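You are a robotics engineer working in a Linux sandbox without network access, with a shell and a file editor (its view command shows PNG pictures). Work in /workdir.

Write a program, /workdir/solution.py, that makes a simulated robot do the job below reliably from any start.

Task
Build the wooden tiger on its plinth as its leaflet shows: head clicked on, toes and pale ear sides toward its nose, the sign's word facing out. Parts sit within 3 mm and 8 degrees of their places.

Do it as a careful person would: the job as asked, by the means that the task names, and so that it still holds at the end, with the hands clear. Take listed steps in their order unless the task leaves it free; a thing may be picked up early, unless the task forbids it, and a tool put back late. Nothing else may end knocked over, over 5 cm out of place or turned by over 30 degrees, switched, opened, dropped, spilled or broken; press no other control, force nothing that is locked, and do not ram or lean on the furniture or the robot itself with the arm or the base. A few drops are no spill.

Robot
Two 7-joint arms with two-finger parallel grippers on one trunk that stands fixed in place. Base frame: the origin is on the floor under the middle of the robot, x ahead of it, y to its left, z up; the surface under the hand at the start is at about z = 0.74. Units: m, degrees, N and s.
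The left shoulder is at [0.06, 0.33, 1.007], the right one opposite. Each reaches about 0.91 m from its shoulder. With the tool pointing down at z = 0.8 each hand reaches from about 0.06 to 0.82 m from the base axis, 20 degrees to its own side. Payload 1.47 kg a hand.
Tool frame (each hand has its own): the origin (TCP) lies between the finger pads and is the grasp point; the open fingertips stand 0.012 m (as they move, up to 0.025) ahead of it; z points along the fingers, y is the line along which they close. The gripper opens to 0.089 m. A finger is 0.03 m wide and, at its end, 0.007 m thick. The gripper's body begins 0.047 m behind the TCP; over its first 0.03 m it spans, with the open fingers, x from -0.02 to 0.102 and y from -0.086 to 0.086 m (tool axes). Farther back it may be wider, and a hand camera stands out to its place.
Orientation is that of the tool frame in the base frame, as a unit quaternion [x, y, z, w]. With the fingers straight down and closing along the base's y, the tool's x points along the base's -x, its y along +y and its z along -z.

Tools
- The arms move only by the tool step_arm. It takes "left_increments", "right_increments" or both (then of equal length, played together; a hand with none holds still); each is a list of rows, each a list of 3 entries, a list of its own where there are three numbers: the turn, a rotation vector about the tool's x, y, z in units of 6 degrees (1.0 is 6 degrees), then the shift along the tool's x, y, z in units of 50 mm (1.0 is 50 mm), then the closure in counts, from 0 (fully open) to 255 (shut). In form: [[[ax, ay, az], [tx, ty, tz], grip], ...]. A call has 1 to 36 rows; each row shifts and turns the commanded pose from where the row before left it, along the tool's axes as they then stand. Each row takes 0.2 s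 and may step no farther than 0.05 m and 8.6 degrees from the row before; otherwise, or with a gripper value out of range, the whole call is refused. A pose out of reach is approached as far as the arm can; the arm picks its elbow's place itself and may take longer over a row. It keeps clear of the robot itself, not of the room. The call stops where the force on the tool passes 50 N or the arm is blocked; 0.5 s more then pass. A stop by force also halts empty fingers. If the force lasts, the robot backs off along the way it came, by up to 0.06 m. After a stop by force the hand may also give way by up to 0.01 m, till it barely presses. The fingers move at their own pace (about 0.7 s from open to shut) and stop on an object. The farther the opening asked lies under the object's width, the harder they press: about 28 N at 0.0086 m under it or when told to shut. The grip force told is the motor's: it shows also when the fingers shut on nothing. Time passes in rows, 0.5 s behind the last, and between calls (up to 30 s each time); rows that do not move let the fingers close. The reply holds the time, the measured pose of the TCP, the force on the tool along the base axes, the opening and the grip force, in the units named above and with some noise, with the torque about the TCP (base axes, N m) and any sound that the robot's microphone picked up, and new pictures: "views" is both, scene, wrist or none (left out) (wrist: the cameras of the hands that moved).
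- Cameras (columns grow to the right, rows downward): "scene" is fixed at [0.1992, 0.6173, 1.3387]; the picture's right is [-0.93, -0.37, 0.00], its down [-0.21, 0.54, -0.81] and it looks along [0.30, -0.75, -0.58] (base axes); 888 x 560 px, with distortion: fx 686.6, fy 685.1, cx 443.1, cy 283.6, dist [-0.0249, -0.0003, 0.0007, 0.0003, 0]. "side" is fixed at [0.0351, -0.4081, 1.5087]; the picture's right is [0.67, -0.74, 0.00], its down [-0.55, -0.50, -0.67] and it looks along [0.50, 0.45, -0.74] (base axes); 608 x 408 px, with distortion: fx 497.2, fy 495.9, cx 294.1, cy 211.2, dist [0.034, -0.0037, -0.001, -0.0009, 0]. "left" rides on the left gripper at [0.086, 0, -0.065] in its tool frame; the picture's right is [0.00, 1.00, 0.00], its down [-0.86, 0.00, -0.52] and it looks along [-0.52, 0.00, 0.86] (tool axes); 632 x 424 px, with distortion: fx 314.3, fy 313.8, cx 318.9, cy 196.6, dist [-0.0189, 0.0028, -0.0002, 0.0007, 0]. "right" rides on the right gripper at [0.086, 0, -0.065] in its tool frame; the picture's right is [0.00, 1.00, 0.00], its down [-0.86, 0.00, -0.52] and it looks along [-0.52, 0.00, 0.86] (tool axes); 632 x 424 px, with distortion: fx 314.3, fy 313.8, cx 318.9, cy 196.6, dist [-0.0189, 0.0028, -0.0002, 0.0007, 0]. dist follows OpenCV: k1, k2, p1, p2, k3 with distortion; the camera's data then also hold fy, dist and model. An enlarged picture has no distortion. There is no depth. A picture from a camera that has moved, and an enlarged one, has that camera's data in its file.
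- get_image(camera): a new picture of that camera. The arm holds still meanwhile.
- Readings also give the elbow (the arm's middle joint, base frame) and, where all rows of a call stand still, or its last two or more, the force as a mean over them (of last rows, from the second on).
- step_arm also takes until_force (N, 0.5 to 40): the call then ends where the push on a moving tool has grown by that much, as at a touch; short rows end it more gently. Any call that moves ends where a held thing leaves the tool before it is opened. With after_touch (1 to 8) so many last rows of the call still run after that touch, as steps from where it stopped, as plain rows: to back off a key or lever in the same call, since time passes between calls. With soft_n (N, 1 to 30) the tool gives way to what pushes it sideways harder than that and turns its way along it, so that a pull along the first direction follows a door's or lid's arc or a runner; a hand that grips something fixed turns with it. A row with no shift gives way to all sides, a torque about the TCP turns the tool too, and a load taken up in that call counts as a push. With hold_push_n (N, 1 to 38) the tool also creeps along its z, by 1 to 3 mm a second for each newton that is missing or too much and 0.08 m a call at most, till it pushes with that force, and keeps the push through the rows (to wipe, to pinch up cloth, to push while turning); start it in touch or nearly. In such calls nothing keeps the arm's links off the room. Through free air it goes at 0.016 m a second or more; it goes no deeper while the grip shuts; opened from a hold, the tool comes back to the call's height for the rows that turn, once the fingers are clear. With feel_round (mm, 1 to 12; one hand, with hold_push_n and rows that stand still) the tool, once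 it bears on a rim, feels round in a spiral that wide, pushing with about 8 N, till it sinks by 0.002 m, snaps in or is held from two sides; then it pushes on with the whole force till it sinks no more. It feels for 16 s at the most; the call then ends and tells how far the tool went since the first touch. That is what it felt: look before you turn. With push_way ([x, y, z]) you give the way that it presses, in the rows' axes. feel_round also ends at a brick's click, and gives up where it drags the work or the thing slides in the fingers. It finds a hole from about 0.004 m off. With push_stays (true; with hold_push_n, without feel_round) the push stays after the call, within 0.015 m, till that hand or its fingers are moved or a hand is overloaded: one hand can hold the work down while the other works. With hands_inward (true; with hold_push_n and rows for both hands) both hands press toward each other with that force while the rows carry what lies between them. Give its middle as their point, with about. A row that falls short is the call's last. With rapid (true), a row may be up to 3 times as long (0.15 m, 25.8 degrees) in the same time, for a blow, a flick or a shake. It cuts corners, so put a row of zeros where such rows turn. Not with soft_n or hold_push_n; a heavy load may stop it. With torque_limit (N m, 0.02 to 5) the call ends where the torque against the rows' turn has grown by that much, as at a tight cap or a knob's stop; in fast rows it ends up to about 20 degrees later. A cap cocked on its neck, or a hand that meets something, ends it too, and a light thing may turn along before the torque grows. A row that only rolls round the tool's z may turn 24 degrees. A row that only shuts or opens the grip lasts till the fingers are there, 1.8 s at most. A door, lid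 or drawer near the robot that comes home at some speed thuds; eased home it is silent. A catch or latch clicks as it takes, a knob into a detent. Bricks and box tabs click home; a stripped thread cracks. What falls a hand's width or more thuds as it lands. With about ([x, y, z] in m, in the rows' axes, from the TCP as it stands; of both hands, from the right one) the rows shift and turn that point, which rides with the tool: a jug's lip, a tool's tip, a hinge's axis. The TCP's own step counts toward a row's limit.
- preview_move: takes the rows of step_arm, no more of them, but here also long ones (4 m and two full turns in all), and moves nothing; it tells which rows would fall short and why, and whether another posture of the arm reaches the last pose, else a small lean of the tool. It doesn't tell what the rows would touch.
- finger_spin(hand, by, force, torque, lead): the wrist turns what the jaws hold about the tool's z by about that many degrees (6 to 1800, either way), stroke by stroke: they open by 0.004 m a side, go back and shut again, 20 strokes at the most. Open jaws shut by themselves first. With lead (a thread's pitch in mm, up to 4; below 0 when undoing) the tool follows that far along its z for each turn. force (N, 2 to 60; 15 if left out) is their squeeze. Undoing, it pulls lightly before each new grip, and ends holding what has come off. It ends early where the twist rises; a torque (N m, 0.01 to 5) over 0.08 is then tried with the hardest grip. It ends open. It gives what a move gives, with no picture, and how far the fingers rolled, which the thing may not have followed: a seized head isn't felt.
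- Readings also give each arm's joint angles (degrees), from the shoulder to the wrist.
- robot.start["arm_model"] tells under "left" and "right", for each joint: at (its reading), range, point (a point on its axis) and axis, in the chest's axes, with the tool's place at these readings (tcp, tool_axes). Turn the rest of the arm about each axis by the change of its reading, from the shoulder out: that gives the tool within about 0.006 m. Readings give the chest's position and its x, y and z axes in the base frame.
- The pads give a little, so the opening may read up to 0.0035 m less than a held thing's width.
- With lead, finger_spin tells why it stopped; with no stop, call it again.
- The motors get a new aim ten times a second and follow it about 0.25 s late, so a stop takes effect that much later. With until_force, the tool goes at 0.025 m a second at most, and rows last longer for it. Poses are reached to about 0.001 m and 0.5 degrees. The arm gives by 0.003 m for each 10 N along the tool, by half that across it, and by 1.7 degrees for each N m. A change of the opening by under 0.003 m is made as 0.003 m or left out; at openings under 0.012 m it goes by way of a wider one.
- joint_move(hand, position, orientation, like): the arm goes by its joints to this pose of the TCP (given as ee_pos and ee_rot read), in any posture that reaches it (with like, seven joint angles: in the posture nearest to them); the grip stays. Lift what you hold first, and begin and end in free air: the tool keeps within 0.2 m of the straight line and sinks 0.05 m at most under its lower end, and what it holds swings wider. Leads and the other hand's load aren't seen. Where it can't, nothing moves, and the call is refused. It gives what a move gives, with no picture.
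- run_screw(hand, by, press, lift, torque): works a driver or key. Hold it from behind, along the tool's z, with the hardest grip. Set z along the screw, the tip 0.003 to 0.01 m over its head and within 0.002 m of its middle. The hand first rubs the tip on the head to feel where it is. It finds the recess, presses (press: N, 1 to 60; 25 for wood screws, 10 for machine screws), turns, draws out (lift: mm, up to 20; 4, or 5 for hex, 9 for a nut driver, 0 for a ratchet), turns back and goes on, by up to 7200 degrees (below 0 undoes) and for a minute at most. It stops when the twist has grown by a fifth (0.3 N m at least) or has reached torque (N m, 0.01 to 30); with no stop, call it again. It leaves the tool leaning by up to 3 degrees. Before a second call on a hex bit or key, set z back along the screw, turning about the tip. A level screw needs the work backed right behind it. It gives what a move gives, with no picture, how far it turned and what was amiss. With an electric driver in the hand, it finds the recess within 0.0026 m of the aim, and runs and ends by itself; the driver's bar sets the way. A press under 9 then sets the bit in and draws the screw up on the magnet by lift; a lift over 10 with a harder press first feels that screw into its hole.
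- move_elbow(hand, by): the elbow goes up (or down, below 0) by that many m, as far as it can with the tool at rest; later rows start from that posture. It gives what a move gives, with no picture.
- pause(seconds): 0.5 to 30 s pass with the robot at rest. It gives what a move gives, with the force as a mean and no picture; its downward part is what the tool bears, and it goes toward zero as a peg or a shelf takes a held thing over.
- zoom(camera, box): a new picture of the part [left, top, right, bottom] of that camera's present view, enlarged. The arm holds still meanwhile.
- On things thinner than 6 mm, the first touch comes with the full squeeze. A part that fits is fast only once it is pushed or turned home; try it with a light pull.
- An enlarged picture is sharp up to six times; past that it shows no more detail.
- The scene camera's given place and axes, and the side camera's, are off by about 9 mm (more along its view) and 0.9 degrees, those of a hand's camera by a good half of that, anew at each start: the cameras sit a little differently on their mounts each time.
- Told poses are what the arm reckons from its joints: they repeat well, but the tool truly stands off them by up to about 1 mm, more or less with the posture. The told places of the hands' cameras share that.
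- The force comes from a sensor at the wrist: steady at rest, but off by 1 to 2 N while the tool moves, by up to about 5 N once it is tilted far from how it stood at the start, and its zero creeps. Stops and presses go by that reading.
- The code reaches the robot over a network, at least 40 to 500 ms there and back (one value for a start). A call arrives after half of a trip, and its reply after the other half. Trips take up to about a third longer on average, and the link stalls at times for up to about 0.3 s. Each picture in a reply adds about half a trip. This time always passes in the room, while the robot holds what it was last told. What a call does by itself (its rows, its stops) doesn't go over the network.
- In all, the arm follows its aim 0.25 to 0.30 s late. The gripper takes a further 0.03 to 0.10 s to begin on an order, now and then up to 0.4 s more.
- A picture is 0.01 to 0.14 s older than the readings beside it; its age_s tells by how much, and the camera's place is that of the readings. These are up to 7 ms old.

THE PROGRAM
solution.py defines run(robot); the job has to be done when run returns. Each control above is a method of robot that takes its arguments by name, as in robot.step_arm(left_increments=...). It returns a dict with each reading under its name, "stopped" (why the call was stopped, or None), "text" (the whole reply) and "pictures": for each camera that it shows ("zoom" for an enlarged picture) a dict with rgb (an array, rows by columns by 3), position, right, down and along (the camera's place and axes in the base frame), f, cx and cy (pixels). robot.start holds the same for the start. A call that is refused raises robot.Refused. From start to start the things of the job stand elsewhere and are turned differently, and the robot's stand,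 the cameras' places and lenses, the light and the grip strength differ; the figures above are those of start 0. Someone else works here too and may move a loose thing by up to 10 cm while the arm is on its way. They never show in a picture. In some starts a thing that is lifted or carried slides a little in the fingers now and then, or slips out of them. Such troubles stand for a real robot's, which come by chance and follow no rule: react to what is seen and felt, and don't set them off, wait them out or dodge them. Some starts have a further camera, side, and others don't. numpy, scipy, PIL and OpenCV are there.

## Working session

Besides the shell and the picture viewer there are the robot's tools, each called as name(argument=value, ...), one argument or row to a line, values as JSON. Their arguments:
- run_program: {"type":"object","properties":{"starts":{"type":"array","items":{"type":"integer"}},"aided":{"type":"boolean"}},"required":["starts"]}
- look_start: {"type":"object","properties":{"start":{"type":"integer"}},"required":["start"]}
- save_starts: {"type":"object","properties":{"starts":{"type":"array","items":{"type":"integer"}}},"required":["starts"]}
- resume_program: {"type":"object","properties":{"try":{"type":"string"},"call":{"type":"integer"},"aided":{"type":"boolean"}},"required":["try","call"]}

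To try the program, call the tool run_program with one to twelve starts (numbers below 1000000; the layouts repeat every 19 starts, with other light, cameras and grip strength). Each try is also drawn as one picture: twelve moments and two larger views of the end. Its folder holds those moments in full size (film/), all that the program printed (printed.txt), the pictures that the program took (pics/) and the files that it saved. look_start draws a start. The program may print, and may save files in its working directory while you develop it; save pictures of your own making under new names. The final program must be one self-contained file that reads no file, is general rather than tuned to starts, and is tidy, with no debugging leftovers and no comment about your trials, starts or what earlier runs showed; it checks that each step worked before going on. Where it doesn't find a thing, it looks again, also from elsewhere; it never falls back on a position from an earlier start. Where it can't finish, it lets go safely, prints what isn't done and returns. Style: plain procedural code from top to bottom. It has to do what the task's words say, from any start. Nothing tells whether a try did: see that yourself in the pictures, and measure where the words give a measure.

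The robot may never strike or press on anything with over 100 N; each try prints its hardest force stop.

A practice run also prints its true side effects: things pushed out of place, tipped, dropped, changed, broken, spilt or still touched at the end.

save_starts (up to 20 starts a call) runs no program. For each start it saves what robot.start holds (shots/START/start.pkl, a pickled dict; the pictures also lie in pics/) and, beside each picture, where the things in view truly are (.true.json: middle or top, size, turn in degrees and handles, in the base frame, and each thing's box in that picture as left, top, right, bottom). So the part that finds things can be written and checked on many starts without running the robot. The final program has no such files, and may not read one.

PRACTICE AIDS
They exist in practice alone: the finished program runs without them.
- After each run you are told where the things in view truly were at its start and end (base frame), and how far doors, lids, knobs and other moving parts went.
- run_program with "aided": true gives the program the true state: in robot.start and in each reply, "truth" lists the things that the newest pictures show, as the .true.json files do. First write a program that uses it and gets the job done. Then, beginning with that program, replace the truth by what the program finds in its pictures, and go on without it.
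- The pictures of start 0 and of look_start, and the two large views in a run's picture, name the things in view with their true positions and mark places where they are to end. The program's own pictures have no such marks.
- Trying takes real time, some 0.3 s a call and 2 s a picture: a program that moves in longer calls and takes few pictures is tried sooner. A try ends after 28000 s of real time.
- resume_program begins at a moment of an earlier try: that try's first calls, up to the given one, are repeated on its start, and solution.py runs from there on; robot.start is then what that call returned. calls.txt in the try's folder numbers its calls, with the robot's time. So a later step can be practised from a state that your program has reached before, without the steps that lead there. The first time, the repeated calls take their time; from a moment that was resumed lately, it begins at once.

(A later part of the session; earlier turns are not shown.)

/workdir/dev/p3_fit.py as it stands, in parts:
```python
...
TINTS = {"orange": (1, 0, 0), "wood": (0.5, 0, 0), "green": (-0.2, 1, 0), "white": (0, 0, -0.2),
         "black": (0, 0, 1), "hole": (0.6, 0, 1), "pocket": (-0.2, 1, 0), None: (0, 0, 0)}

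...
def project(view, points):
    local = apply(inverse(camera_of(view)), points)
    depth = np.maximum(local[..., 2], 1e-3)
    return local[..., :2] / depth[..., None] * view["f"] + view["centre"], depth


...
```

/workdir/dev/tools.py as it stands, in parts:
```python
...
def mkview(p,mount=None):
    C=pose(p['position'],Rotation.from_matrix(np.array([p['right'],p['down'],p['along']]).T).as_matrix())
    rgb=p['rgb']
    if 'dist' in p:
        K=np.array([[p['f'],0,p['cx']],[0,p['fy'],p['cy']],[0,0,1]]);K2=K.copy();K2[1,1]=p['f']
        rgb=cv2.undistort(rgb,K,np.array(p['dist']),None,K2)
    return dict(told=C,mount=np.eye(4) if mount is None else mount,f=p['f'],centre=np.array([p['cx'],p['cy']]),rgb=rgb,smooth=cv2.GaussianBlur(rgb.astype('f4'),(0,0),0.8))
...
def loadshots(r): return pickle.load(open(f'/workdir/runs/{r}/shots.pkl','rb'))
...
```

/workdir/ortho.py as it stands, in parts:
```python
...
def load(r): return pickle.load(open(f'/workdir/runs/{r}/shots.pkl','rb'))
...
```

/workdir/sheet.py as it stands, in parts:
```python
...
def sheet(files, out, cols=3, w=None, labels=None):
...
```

View /tmp/a.png

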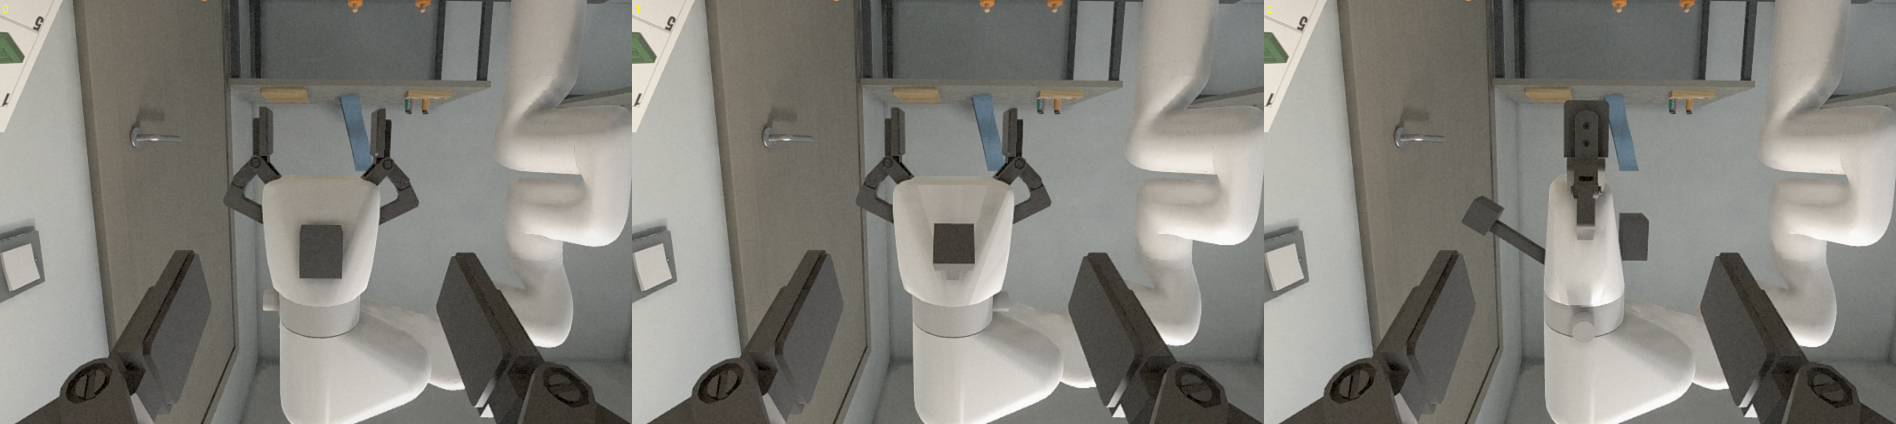

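```bash
cd /workdir/dev; cat > p0_head.py <<'E'
"""Build the wooden tiger on its plinth, in the order of its leaflet."""
import itertools

import cv2
import numpy as np
from scipy import ndimage
from scipy.spatial import ConvexHull
from scipy.spatial.transform import Rotation

HANDS = ("left", "right")
X, Y, Z = np.eye(3)
state = {}


# ---------------------------------------------------------------- poses

def pose(position=(0, 0, 0), axes=np.eye(3)):
    T = np.eye(4)
    T[:3, :3] = axes
    T[:3, 3] = position
    return T


def turn(vector):
    """Rotation matrix of a rotation vector in radians."""
    return cv2.Rodrigues(np.asarray(vector, float))[0]


def about(axis, degrees):
    return turn(np.asarray(axis) * np.radians(degrees))


def turn_vector(axes):
    return Rotation.from_matrix(axes).as_rotvec()


def inverse(T):
    return pose(-T[:3, :3].T @ T[:3, 3], T[:3, :3].T)


def apply(T, points):
    return np.asarray(points) @ T[:3, :3].T + T[:3, 3]


def shifted(T, shift):
    return pose(T[:3, 3] + shift, T[:3, :3])


def nudged(T, twist, centre):
    """T, turned by twist[3:] about centre and shifted by twist[:3]."""
    R = turn(twist[3:])
    return pose(centre + twist[:3] - R @ centre, R) @ T


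def apart(A, B, point=(0, 0, 0)):
    """Distance (m) at a point of their frame, and angle (degrees), between two poses."""
    angle = np.degrees(np.linalg.norm(turn_vector(A[:3, :3].T @ B[:3, :3])))
    return np.linalg.norm(apply(A, point) - apply(B, point)), angle


def heading(vector):
    return np.degrees(np.arctan2(vector[1], vector[0]))


def lean(vector):
    """Degrees between a unit vector and straight up."""
    return np.degrees(np.arccos(np.clip(vector[2], -1, 1)))


def wrap(degrees):
    return (degrees + 180) % 360 - 180


def unit(vector):
    return vector / max(np.linalg.norm(vector), 1e-12)


def grid(*values):
    return np.stack(np.meshgrid(*values, indexing="ij"), -1).reshape(-1, len(values)).astype(float)


def downward(yaw, pitch=0):
    """Tool axes with the camera's side at this heading and the fingers tipped toward it."""
    return about(Z, yaw) @ about(X, 180) @ about(Y, pitch)
E
cat > p1_shapes.py <<'E'


# ---------------------------------------------------------------- shapes
# A part is a list of coloured convex solids, given in mm. Its origin lies under
# its middle, z points up and the finished tiger looks along -x.

def solid(points, colour, mark=False):
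    """A convex solid. The rim of a mark shows even against the same colour."""
    points = np.asarray(points, float) / 1000
    planes = np.unique(ConvexHull(points).equations.round(7), axis=0)
    return {"points": points, "planes": planes, "colour": colour, "mark": mark}


def box(xs, ys, zs, radius=0.0):
    """Corner points of a box, whose edges may be rounded."""
    if not radius:
        return grid(xs, ys, zs)
    octant = np.array([unit(v) for v in grid(range(5), range(5), range(5)) if v.sum() == 4])
    core = grid(*[(low + radius, high - radius) for low, high in (xs, ys, zs)])
    signs = grid(*[(-1, 1)] * 3)
    return (core[:, None] + radius * signs[:, None] * octant).reshape(-1, 3)


def ring(radius, centre, axes=np.eye(3)):
    angles = np.linspace(0, 2 * np.pi, 24, endpoint=False)
    return radius * np.c_[np.cos(angles), np.sin(angles), 0 * angles] @ axes.T + centre


def turned(profile, x=0.0):
    """Stacked cones from rows of (height, radius, colour up to the next row)."""
    return [solid(np.r_[ring(r0, [x, 0, z0]), ring(r1, [x, 0, z1])], colour)
            for (z0, r0, colour), (z1, r1, _) in zip(profile, profile[1:])]


def spot(outline, normal, colour):
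    """A flat mark on a face: paint, a face's own rim, or the mouth of a hole."""
    lift = np.asarray(normal) * 0.04
    return solid(np.r_[outline + lift, outline - lift], colour, mark=True)


def patch(x, y, z, length, width, colour):
    return spot(grid((x - length / 2, x + length / 2), (y - width / 2, y + width / 2), [z]), Z, colour)


def tenon(length, width, height, colour):
    """A square peg with a chamfered lower end."""
    x, y = length / 2, width / 2
    points = np.r_[grid((-x, x), (-y, y), (1, height)), grid((1 - x, x - 1), (1 - y, y - 1), [0])]
    return solid(points, colour)


def dowel(x, radius, foot, top):
    return turned([(foot, radius, "wood"), (top - 1.5, radius, "wood"), (top, radius - 1.5, None)], x)


def plinth_shape():
    top = grid((-99.5, 99.5), (-57, 57), [21])
    solids = [solid(np.r_[box((-100, 100), (-57.5, 57.5), (0, 20.5)), top], "green"),
              patch(0, 0, 20.98, 199.5, 114.5, "green"), patch(0, -40.2, 21, 71.2, 7, "pocket")]
    return solids + [patch(x, y, 21, 37.1, 25.1, "pocket") for x in (-56.2, 40) for y in (-2.1, 32)]


def stand_shape():
    solids = [solid(box((-80, 80), (-47.5, 47.5), (0, 16)), "wood"), patch(0, 0, 15.98, 159, 94, "wood")]
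    holes = [(0, -28, 71, 7), (-55, 25.3, 7, 11), (-5, 25.3, 7, 11), (45, 25.3, 8.6, 8.6)]
    return solids + [patch(x, y, 16, length, width, "hole") for x, y, length, width in holes]


def leg_shape(profile):
    paw = [tenon(36, 24, 3.9, "white"), solid(box((-18, 18), (-12, 12), (2.5, 14), 3), "white")]
    toes = [solid(box((-18.1, -10), (y - 0.5, y + 0.5), (6, 14.1)), "black") for y in (-4, 4)]
    top = spot(ring(profile[-1][1], [6, 0, 58]), Z, "orange")
    return paw + toes + turned(profile, 6) + dowel(6, 4, 58, 69) + [top]


def body_shape():
    solids = [solid(box((-70, 70), (-28, 28), (0, 52), 8.8), "orange"), patch(54.3, 0, 52.02, 8.8, 8.6, "hole")]
    return solids + dowel(-48, 5, 52, 79) + [patch(x, 0, 52, 5.45, 38, "black") for x in range(-28, 57, 14)]


def ruff_shape():
    solids = turned([(0, 19.9, "white"), (3.8, 24.4, "white"), (11, 24.4, "white"), (14.8, 19.9, None)])
    for z, out in ((0, -0.02), (14.8, 0.02)):
        solids += [spot(ring(19.9, [0, 0, z]), Z, "white"), spot(ring(6.4, [0, 0, z + out]), Z, "bore")]
    return solids


def head_shape():
    solids = [solid(box((-25, 25), (-28, 28), (0, 46), 7.7), "orange"),
              solid(box((-38.9, -18), (-15, 15), (4.1, 21.8), 5.7), "white"),
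              solid(box((-40, -35), (-5.3, 5.3), (16.7, 22.8), 1.5), "black"),
              spot(ring(5.6, [0, 0, 0]), Z, "hole")]
    for side in (-1, 1):
        solids += [patch(4, 15.5 * side, 46, 6.85, 10.85, "hole"),
                   spot(ring(6, [-25, 11.8 * side, 28.6], about(Y, 90)), X, "white"),
                   spot(ring(3.3, [-25.05, 11.8 * side, 28.6], about(Y, 90)), X, "black")]
    return solids


def ear_shape():
    disc = [ring(11.3, [x, 0, 22.6], about(Y, 90)) for x in (-3.87, 3.87)] + [grid((-3.87, 3.87), (-7, 7), [11])]
    pale = spot(ring(7.55, [-3.87, 0, 23.1], about(Y, 90)), X, "white")
    return [tenon(6, 10, 11, "wood"), solid(np.concatenate(disc), "black"), pale]


def tail_shape():
    root = turned([(12, 7.95, "orange"), (15.2, 7.95, "orange"), (18.4, 6, "orange"), (22, 6, "black"),
                   (25, 6, "orange"), (30, 6, "black"), (33, 6, None)])
    path = [(0, 33, 0), (0, 33.9, 9), (4.06, 46.1, 30), (13.35, 56.5, 38), (20, 67.2, 18), (20, 76, 0)]
    rings = [ring(6, [x, 0, z], about(Y, slant)) for x, z, slant in path]
    bend = [solid(np.r_[a, b], "orange") for a, b in zip(rings, rings[1:])]
    tip = turned([(76, 6, "black"), (82.6, 6, "black"), (86.6, 3.75, None)], 20)
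    return [tenon(8, 8, 12, "wood")] + root + bend + tip


def sign_shape():
    word = spot(grid((-31.1, 31.1), [-3], (14.3, 32.2)), Y, "white")
    return [tenon(70, 6, 34, "wood"), patch(0, 0, 34, 69.5, 5.5, "wood"), word]


SHAPES = {
    "plinth": plinth_shape(),
    "stand": stand_shape(),
    "front leg": leg_shape([(14, 9.4, "orange"), (39.8, 9.9, "black"), (42.6, 9.95, "orange"), (58, 10.9, None)]),
    "hind leg": leg_shape([(14, 9.5, "orange"), (26, 9.4, "orange"), (36, 12.4, "black"), (38.9, 13.35, "orange"),
                           (43, 13.75, "black"), (45.9, 13.9, "orange"), (50, 14, "black"),
                           (52.9, 13.85, "orange"), (58, 12.07, None)]),
    "body": body_shape(),
    "ruff": ruff_shape(),
    "head": head_shape(),
    "ear": ear_shape(),
    "tail": tail_shape(),
    "sign": sign_shape(),
}


def corners(solids):
    return np.concatenate([body["points"] for body in solids])


def distance_to(solids, points):
    """Distance of points from a shape, negative inside, and a little short near its corners."""
    return np.min([(points @ body["planes"][:, :3].T + body["planes"][:, 3]).max(1) for body in solids], 0)


def lattice(solids, step, margin=0.0):
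    """Evenly spaced points that fill the box round a shape."""
    points = corners(solids)
    low, high = points.min(0) - margin, points.max(0) + margin
    return grid(*[np.linspace(a, b, int(np.ceil((b - a) / step)) + 1) for a, b in zip(low, high)])


def skin(solids, step=0.003):
    """Points that cover a shape's surface."""
    found = []
    for body in solids:
        if not body["mark"]:
            points = lattice([body], step)
            heights = points @ body["planes"][:, :3].T + body["planes"][:, 3]
            height, normal = heights.max(1), body["planes"][heights.argmax(1), :3]
            found.append((points - height[:, None] * normal)[np.abs(height) < step / 2])
    return np.concatenate(found)
E
cat > p2_hand.py <<'E'


def fingertip(gap):
    """How far the fingertips stand ahead of the TCP at this opening."""
    return np.sqrt(0.055 ** 2 - (gap / 2 - 0.0089) ** 2) - 0.030


def finger_shape(gap):
    """Both fingers with their links, in the tool frame."""
    tip, half = fingertip(gap) * 1000, gap * 500
    swing = np.arcsin((half - 8.9) / 55)
    elbow_y, elbow_z = 35 + 52 * np.sin(swing + 0.5), -82 + 52 * np.cos(swing + 0.5)
    solids = []
    for side in (-1, 1):
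        pad = np.r_[grid((-15.5, 15.5), (half, half + 7), (tip - 42, tip - 3)),
                    grid((-12.5, 12.5), (half, half + 7), [tip])]
        back = grid((-8.5, 8.5), (half + 7, half + 13.5), (tip - 42, tip - 8))
        link = np.r_[grid((-14, 14), (half + 2, half + 18), (tip - 52, tip - 41)),
                     grid((-8, 8), [elbow_y + 3], (elbow_z - 6, elbow_z + 9)), grid((-14, 14), (12, 45), [-75])]
        solids += [solid(points * (1, side, 1), "black") for points in (pad, back, link)]
    return solids


# The gripper's body and flange, the box on its back, and the camera on its stalk.
PALM = [solid(points, "black") for points in (
    np.r_[box((-20, 20), (-50, 50), [-45]), box((-29, 29), (-53, 53), [-80]), ring(42, [0, 0, -150])],
    np.r_[ring(45, [0, 0, -150]), ring(48, [0, 0, -200])],
    box((-59, -25), (-19, 19), (-117, -76)),
    box((-14, 14), (-15, 15), (-28, 1)) @ about(Y, -31).T + (86, 0, -65),
    box((-7, 7), (-7, 7), (-100, 0)) @ about(Y, 58).T + (90, 0, -80),
)]
E
sed -i 's/"black": (0, 0, 1), "hole": (0.6, 0, 1), "pocket": (-0.2, 1, 0), None/"black": (0, 0, 1), "hole": (0.6, 0, 1), "pocket": (-0.2, 1, 0), "bore": (0, 0, 0), None/' p3_fit.py
cd ..; cat > /tmp/t.py <<'E'
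for f in('p0_head','p1_shapes','p2_hand','p3_fit','tools'): exec(open(f'/workdir/dev/{f}.py').read())
sh=loadshots('005_start4');D,m=pickle.load(open('/workdir/keep/cal4.pkl','rb'));print(m.keys())
out=[]
for s in sh:
  if s['tag']=='hand':
    v=mkview(s['pic'],m[[k for k in m if 'right' in str(k) and '4' in str(k)][0]] if 'right' not in m else m['right'])
    im=cv2.resize((255*(v['rgb']/255.)**.6).astype('u1'),None,fx=2.5,fy=2.5,interpolation=cv2.INTER_CUBIC)
    for b in PALM+finger_shape(.0889):
        px=(project(v,apply(s['other'],b['points']))[0]+.5)*2.5-.5
        cv2.polylines(im,[cv2.convexHull(px.astype('i4'))],True,(255,0,0))
    out.append(im[200:,450:1200])
sheet(out,'/tmp/a.png',3)
for k in SHAPES: print(k,len(skin(SHAPES[k])))
E
python3 /tmp/t.py
```

```text
dict_keys([4, 5])Traceback (most recent call last):
  File "/tmp/t.py", line 6, in <module>
    v=mkview(s['pic'],m[[k for k in m if 'right' in str(k) and '4' in str(k)][0]] if 'right' not in m else m['right'])
                        ~~~~~~~~~~~~~~~~~~~~~~~~~~~~~~~~~~~~~~~~~~~~~~~~~~~~~^^^
IndexError: list index out of range
```

View /tmp/a.png

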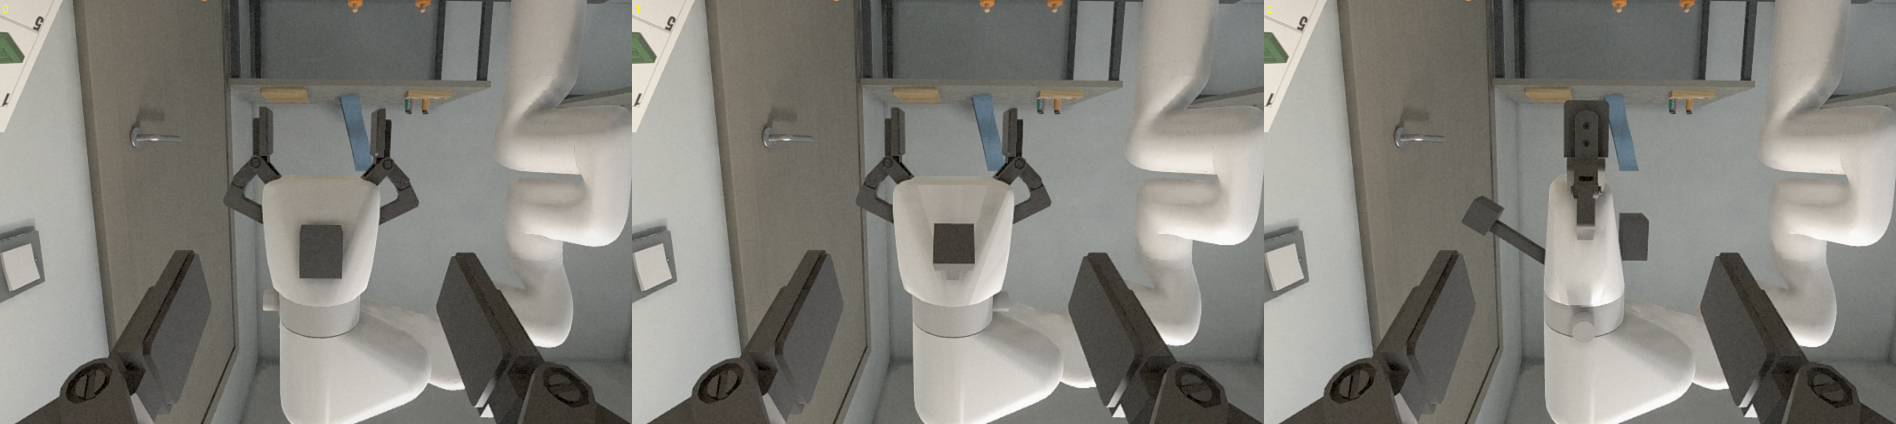

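```bash
cd /workdir; sed -i "s/v=mkview(s\['pic'\],m.*/v=mkview(s['pic'],m[4]['right'])/" /tmp/t.py; python3 /tmp/t.py
```

```text
dict_keys([4, 5])Traceback (most recent call last):
  File "/tmp/t.py", line 6, in <module>
    v=mkview(s['pic'],m[4]['right'])
                      ~~~~^^^^^^^^^
IndexError: only integers, slices (`:`), ellipsis (`...`), numpy.newaxis (`None`) and integer or boolean arrays are valid indices
```

View /tmp/a.png

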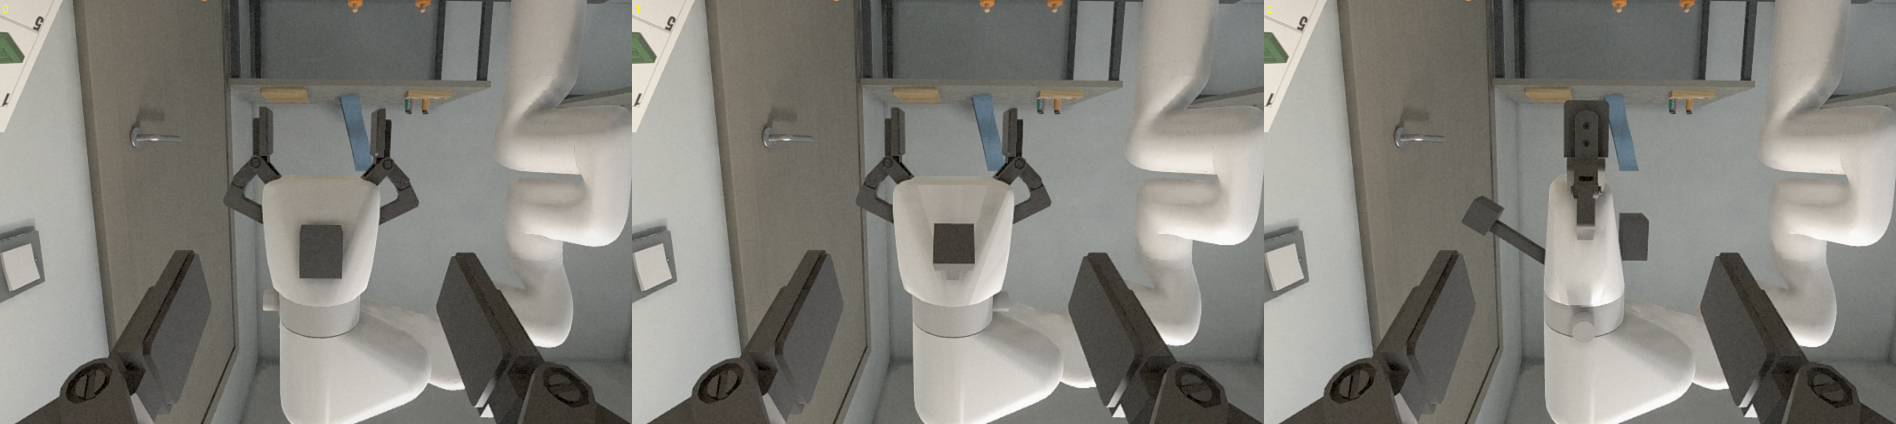

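```bash
cd /workdir; sed -i "s/v=mkview(s\['pic'\],m.*/v=mkview(s['pic'])/" /tmp/t.py; python3 /tmp/t.py
```

```text
dict_keys([4, 5])
plinth 6712
stand 4490
front leg 1430
hind leg 2338
body 3724
ruff 1656
head 1728
ear 272
tail 992
sign 722
```

View /tmp/a.png

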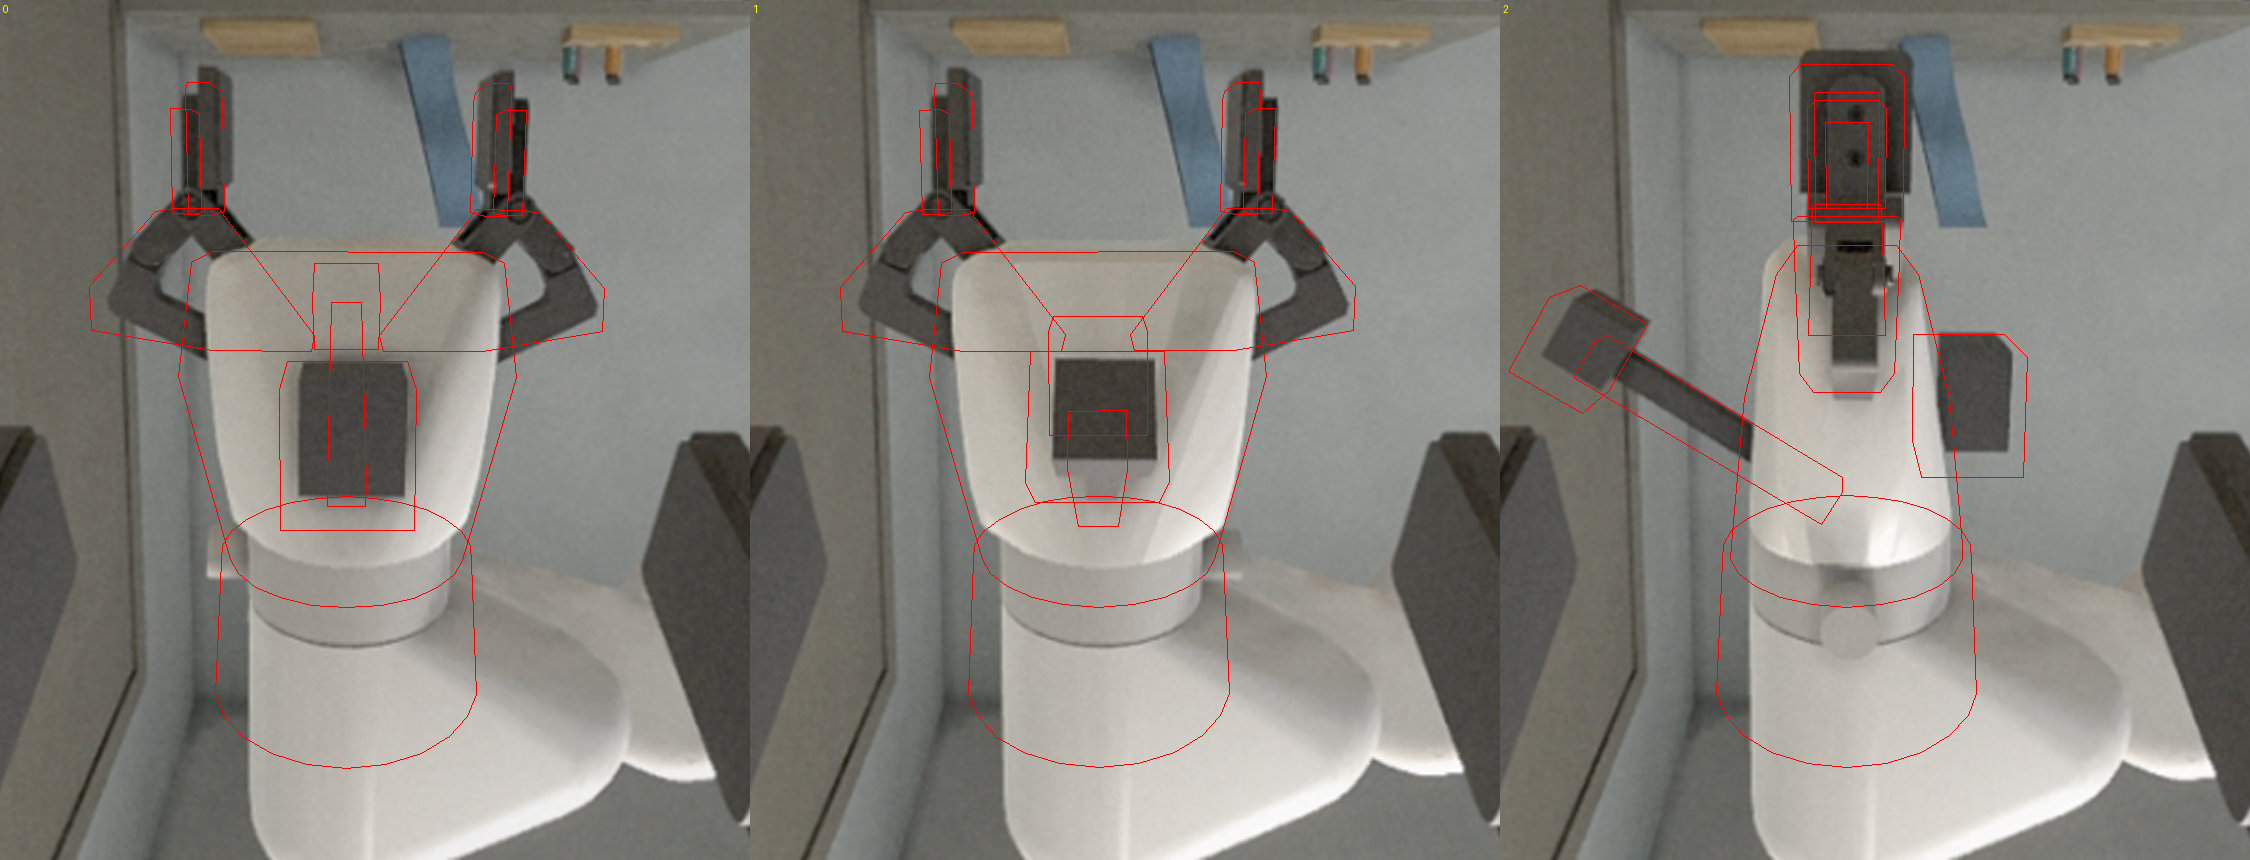

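```bash
cd /workdir/dev; python3 - <<'E'
s=open('p2_hand.py').read()
i=s.index('# The gripper')
s=s[:i]+'''# The gripper's body and flange, the box on its back, and the camera on its stalk.
PALM = [solid(points, "black") for points in (
    np.r_[box((-22, 22), (-49, 49), [-46]), box((-29, 29), (-51, 51), [-70]), ring(39, [0, 0, -145])],
    np.r_[ring(39, [0, 0, -145]), ring(40, [0, 0, -200])],
    box((-56, -25), (-16, 16), (-114, -78)),
    box((-11, 11), (-11, 11), (-23, 1)) @ about(Y, -31).T + (86, 0, -65),
    box((-5, 5), (-5, 5), (-80, 0)) @ about(Y, 58).T + (90, 0, -80),
)]
CAMERA = pose((0.086, 0, -0.065), about(Y, -31.1) @ about(Z, 90))
'''
open('p2_hand.py','w').write(s)
E
cat > p4_arm.py <<'E'


# ---------------------------------------------------------------- the arms

def call(name, **arguments):
    reply = getattr(state["robot"], name)(**arguments)
    state["readings"].update(reply)
    return reply


def reading(hand, name):
    return np.array(state["readings"][f"{hand}_{name}"], float)


def other(hand):
    return HANDS[1 - HANDS.index(hand)]


def outward(hand):
    return 1 if hand == "left" else -1


def told_tool(hand):
    return pose(reading(hand, "ee_pos"), Rotation.from_quat(reading(hand, "ee_rot")).as_matrix())


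def tool(hand):
    """The tool's pose, in step with the place last told for its camera."""
    return told_tool(hand) @ state["offset"][hand]


def chain(hand, angles):
    """The joints' axes and points, and the tool's pose, at these joint angles."""
    model, T = state["arm"][hand], state["chest"]
    axes, points = [], []
    for axis, point, angle in zip(model["axis"], model["point"], angles - model["at"]):
        axes.append(T[:3, :3] @ axis)
        points.append(T[:3, :3] @ point + T[:3, 3])
        R = about(axis, angle)
        T = T @ pose(point - R @ point, R)
    return np.array(axes), np.array(points), T @ pose(model["tcp"], model["tool_axes"].T)


def solve_arm(hand, goal, angles, swivel):
    """Joint angles near the given ones that reach a pose well inside their ranges, or None."""
    low, high = state["arm"][hand]["range"].T
    low, high = low + (12, 12, 12, 30, 12, 12, 8), high - (12, 12, 12, 15, 12, 12, 8)
    for count in range(40):
        axes, points, T = chain(hand, angles)
        error = np.r_[goal[:3, 3] - T[:3, 3], 0.3 * turn_vector(goal[:3, :3] @ T[:3, :3].T)]
        if np.linalg.norm(error) < 0.0005 and count > 8:
            return angles if low[6] < angles[6] < high[6] else None
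        slopes = np.r_[np.cross(axes, T[:3, 3] - points).T, 0.3 * axes.T]
        back = slopes.T @ np.linalg.inv(slopes @ slopes.T + 2e-4 * np.eye(6))
        ease = np.clip(angles, low + 8, high - 8) - angles
        ease[2], ease[6] = 0.5 * (swivel - angles[2]), 0
        step = np.degrees(back @ error) + (count < 14) * (np.eye(7) - back @ slopes) @ ease
        angles = angles + step * min(1, 25 / max(np.abs(step).max(), 1e-9))
        angles = np.r_[np.clip(angles, low, high)[:6], wrap(angles[6])]
    return None


def posture(hand, goal, near=None):
    """Elbow-up joint angles for a tool pose, or None. With near, they continue from those angles."""
    if near is not None:
        angles = solve_arm(hand, goal, near, near[2])
        return angles if angles is not None and np.abs(angles - near).max() < 70 else None
    wrist = apply(goal, (0, 0, -0.2)) - apply(state["chest"], state["arm"][hand]["point"][0])
    if np.linalg.norm(wrist) > 0.76:
        return None
    side, azimuth = -outward(hand), heading(wrist)
    upright = turn(np.cross(goal[:3, 2], -Z)) @ goal[:3, :3]
    seed = np.array([side * azimuth, 0, 0, 115, 0, 65, wrap(side * (azimuth - heading(upright[:, 0])))])
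    for swivel in (0, 35, -35):
        angles = solve_arm(hand, goal, seed, swivel)
        if angles is not None:
            return angles
    return None


def arm_balls(hand, angles):
    """Centres of the balls that cover the wrist, the forearm and the elbow."""
    axes, points, T = chain(hand, angles)
    knuckle, wrist, elbow = apply(T, (0, 0, -0.235)), points[4], points[3]
    return np.r_[np.linspace(knuckle, wrist, 3), np.linspace(wrist, elbow, 8)[1:]]


def clearance(solids, T, points, within=0.04):
    """Least distance from a shape at pose T to the table and to some points, up to within."""
    own = corners(solids)
    least = min(within, apply(T, own)[:, 2].min() - state["table"])
    local = apply(inverse(T), points)
    local = local[((local > own.min(0) - within) & (local < own.max(0) + within)).all(1)]
    for body in solids:
        low, high = body["points"].min(0) - within, body["points"].max(0) + within
        near = local[((local > low) & (local < high)).all(1)]
        if len(near):
            least = min(least, distance_to([body], near).min())
    return least


def arm_clearance(hand, angles, points):
    balls = arm_balls(hand, angles)
    least = balls[:, 2].min() - state["table"]
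    points = points[points[:, 2] > balls[:, 2].min() - 0.11]
    if len(points):
        least = min(least, cKDTree(balls).query(points)[0].min())
    return least - 0.065


def hand_shape(hand):
    """The hand as it is now, with what it holds, in the tool frame."""
    solids = PALM + finger_shape(state["opening"][hand])
    if state["load"][hand]:
        kind, held = state["load"][hand]
        solids = solids + [solid(apply(held, box(*bounds(kind).T * 1000) / 1000) * 1000, None)]
    return solids


def bounds(kind):
    points = corners(SHAPES[kind])
    return np.array([points.min(0), points.max(0)])


def arm_points(hand, angles, opening):
    """Points that cover one arm and its hand, for the other arm to keep clear of."""
    shell = 0.06 * np.array([unit(v) for v in grid(*[(-1, -0.4, 0.4, 1)] * 3)])
    own = apply(chain(hand, angles)[2], skin(PALM + finger_shape(opening), 0.008))
    return np.r_[own, (arm_balls(hand, angles)[:, None] + shell).reshape(-1, 3)]


def obstacles(without=None):
    """Points on all that stands on the table, but for one part."""
    parts = [apply(part["pose"], SKINS[part["kind"]]) for part in state["parts"]
             if part is not without and part["pose"] is not None]
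    return np.concatenate([state["clutter"]] + parts)


def thinned(points, step=0.008):
    return points[np.unique((points / step).round().astype(int), axis=0, return_index=True)[1]]


def grip_counts(opening):
    return int(np.clip(np.interp(opening, (0, 0.022, 0.044, 0.0669, 0.0889), (255, 192, 128, 64, 0)), 0, 255))


def slide(hand, goal, step=0.04, **options):
    """Move the tool straight to a pose, in rows of at most step."""
    start = tool(hand)
    shift, spin = goal[:3, 3] - start[:3, 3], turn_vector(start[:3, :3].T @ goal[:3, :3])
    count = int(np.clip(np.ceil(max(np.linalg.norm(shift) / step, np.degrees(np.linalg.norm(spin)) / 7)), 1, 36))
    rows = [[(np.degrees(spin) / count / 6).tolist(),
             (shift @ start[:3, :3] @ turn(spin * k / count) / count / 0.05).tolist(),
             state["counts"][hand]] for k in range(count)]
    return call("step_arm", **{f"{hand}_increments": rows}, **options)


def set_fingers(hand, opening):
    """Drive the fingers to an opening, and tell the gap that they reach."""
    state["counts"][hand] = grip_counts(opening)
    call("step_arm", **{f"{hand}_increments": [[[0, 0, 0], [0, 0, 0], state["counts"][hand]]]})
    state["opening"][hand] = float(np.clip(reading(hand, "finger_gap"), 0, 0.089))
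    return state["opening"][hand]


def swing_clearance(hand, first, last, points):
    """Least clearance along a move by the joints."""
    solids, least = hand_shape(hand), np.inf
    for angles in np.linspace(first, last, int(np.abs(last - first).max() / 5) + 3):
        least = min(least, clearance(solids, chain(hand, angles)[2], points), arm_clearance(hand, angles, points))
    return least


def swing(hand, goal, angles):
    goal = goal @ inverse(state["offset"][hand])
    return call("joint_move", hand=hand, position=goal[:3, 3].tolist(),
                orientation=Rotation.from_matrix(goal[:3, :3]).as_quat().tolist(), like=angles.tolist())
E
sed -i 's/from scipy.spatial import ConvexHull/from scipy.spatial import ConvexHull, cKDTree/' p0_head.py
cat >> p1_shapes.py <<'E'


SKINS = {kind: skin(solids) for kind, solids in SHAPES.items()}
E
cat > ex4.py <<'E'
import pickle
def run(robot):
    st=robot.start
    state.update(robot=robot,readings=dict(st),offset={h:np.eye(4) for h in HANDS},counts={h:0 for h in HANDS},opening={h:.089 for h in HANDS},
      load={h:None for h in HANDS},table=.74,parts=[],clutter=np.zeros((0,3)),chest=pose(st['chest position'],np.array(st['chest axes']).T),
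      arm={h:{k:np.array(v,float) for k,v in st['arm_model'][h].items()} for h in HANDS})
    shots=[]
    def go(h,T):
        q=posture(h,T)
        if q is None: print('no ik',h,T[:3,3]);return False
        try: r=swing(h,T,q)
        except robot.Refused as e: print('refused',e);return False
        if r['stopped']: print(r['stopped'])
        return True
    def shot(h,tag):
        r=call('get_image',camera=h)
        shots.append(dict(tag=tag,hand=h,tool=told_tool(h),gap=float(reading(h,'finger_gap')),q=reading(h,'joint angles'),pic=r['pictures'][h],truth=r.get('truth')))
    park=lambda h:pose([.25,.5*outward(h),1.15],downward(45*outward(h)))
    def aimed(P,yaw,pitch,dist):
        R=downward(yaw,pitch);C=pose(axes=R)@CAMERA
        return pose(np.array(P)-C[:3,3]-C[:3,:3]@about(X,8)@Z*dist,R)
    go('right',park('right'))
    for h in HANDS:
        s=outward(h)
        for p,yaw,pitch in(((.27,.08,1.06),-10,45),((.52,.10,1.09),20,5),((.52,.38,1.09),50,10),((.27,.40,1.06),-20,45)):
            if go(h,pose((p[0],p[1]*s+.03,p[2]),downward(yaw*s,pitch))): shot(h,'survey')
        P=[t for t in st['truth']+sum([x['truth'] for x in shots],[]) if t['name']=='tiger plinth'][-1]['centre']
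        az=heading(np.array(P)-(.06,.33*s,0))
        for yaw,pitch,d in((115,-8,.35),(0,0,.36),(-115,-8,.35)):
            if go(h,aimed(P,az+yaw*s,pitch,d)): shot(h,'plinth')
        if h=='left':
            for d in((3,0,0),(0,0,0),(0,-1,0),(.4,.4,0),(0,0,-20),(0,0,0),(0,0,20),(-2,1,0)):
                A=tool(h);G=shifted(A,np.array(d)/1e3);t=state['readings']['time'];slide(h,G)
                print(d,np.round((tool(h)[:3,3]-A[:3,3])*1e3,2),np.round(np.degrees(turn_vector(tool(h)[:3,:3]@A[:3,:3].T)),2),round(state['readings']['time']-t,1))
        go(h,park(h))
    pickle.dump(dict(shots=shots,start={k:v for k,v in st.items() if k!='pictures'}),open('shots.pkl','wb'))
E
cd ..; cat dev/p0_head.py dev/p1_shapes.py dev/p2_hand.py dev/p4_arm.py dev/ex4.py > solution.py
cat > /tmp/t.py <<'E'
exec(open('/workdir/solution.py').read())
import time
np.set_printoptions(precision=1,suppress=True)
st=pickle.load(open('/workdir/shots/0/start.pkl','rb'))
state.update(chest=pose(st['chest position'],np.array(st['chest axes']).T),arm={h:{k:np.array(v,float) for k,v in st['arm_model'][h].items()} for h in HANDS})
print(np.round(CAMERA*1000))
for h in HANDS:
  s=outward(h)
  for p,yaw,pitch in(((.27,.08,1.06),-10,45),((.52,.10,1.09),20,5),((.52,.38,1.09),50,10),((.27,.40,1.06),-20,45),((.25,.5,1.15),45,0),((.4,.3,.8),180,0),((.4,0,1.),-90,90),((.4,0,1.),90,-90),((.7,.1,.8),0,0),((.2,.3,.77),0,0)):
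    t=time.time();q=posture(h,pose((p[0],p[1]*s+.03,p[2]),downward(yaw*s,pitch)));print(h,p,yaw,pitch,q,round(time.time()-t,3))
E
python3 /tmp/t.py
```

```text
[[   0. -856. -517.   86.]
 [1000.    0.    0.    0.]
 [   0. -517.  856.  -65.]
 [   0.    0.    0. 1000.]]
left (0.27, 0.08, 1.06) -10 45 [ 68.5 -60.7   2.1 159.6 -41.6  62.1  73.7] 0.003
left (0.52, 0.1, 1.09) 20 5 [25.2  1.6  0.  95.8 -3.6 79.1 45.7] 0.002
left (0.52, 0.38, 1.09) 50 10 [ -6.5  -8.4   0.  108.1  -7.2  73.2  45.1] 0.002
left (0.27, 0.4, 1.06) -20 45 [-66.5 -68.9  -4.1 159.7  41.2  88.  -89.1] 0.002
left (0.25, 0.5, 1.15) 45 0 [-46.4 -36.    0.  118.5   0.   97.5  -1.4] 0.002
left (0.4, 0.3, 0.8) 180 0 None 0.006
left (0.4, 0, 1.0) -90 90 [  13.2   -1.6   -3.   147.1   98.4   84.2 -146. ] 0.002
left (0.4, 0, 1.0) 90 -90 [ 13.2  -1.6  -3.  147.1  98.4  84.2  34.1] 0.002
left (0.7, 0.1, 0.8) 0 0 [17.4 50.6  0.  69.7 -0.  59.7 17.4] 0.002
left (0.2, 0.3, 0.77) 0 0 None 0.023
right (0.27, 0.08, 1.06) -10 45 [ 72.8 -45.1   1.7 151.6 -45.8  59.9  83.4] 0.002
right (0.52, 0.1, 1.09) 20 5 [31.2  7.4  0.  88.6 -3.9 80.8 51.7] 0.002
right (0.52, 0.38, 1.09) 50 10 [  1.3  -8.9   0.  108.3  -8.1  74.4  53.1] 0.002
right (0.27, 0.4, 1.06) -20 45 [-53.5 -86.1  -4.9 165.5  38.1  87.  -71.8] 0.002
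right (0.25, 0.5, 1.15) 45 0 [-36.5 -43.1  -0.  122.4  -0.  100.8   8.6] 0.002
right (0.4, 0.3, 0.8) 180 0 [  41.    -5.3  -31.9  154.1   -5.5   30.5 -166. ] 0.006
right (0.4, 0, 1.0) -90 90 [  24.1    1.1   -3.4  143.7  107.2   78.3 -146.6] 0.002
right (0.4, 0, 1.0) 90 -90 [ 24.1   1.1  -3.4 143.7 107.2  78.3  33.4] 0.002
right (0.7, 0.1, 0.8) 0 0 [22.1 56.2  0.  59.7  0.  64.1 22.1] 0.002
right (0.2, 0.3, 0.77) 0 0 None 0.023
```

```bash
cd /workdir; sed -i 's/high - (12, 12, 12, 15, 12, 12, 8)/high - (12, 12, 12, 8, 12, 12, 8)/' dev/p4_arm.py
python3 - <<'E'
s=open('/workdir/dev/ex4.py').read()
s=s.replace("(((.27,.08,1.06),-10,45),((.52,.10,1.09),20,5),((.52,.38,1.09),50,10),((.27,.40,1.06),-20,45))","(((.36,.10,1.07),-165,12),((.54,.12,1.09),-15,10),((.53,.34,1.09),50,10),((.35,.34,1.07),130,10))").replace("*s+.03","*s+.04")
s=s.replace("((115,-8,.35),(0,0,.36),(-115,-8,.35))","((115,-4,.35),(0,0,.36),(-115,-4,.35))")
open('/workdir/dev/ex4.py','w').write(s)
E
cat dev/p0_head.py dev/p1_shapes.py dev/p2_hand.py dev/p4_arm.py dev/ex4.py > solution.py
```

```text
(no output)
```

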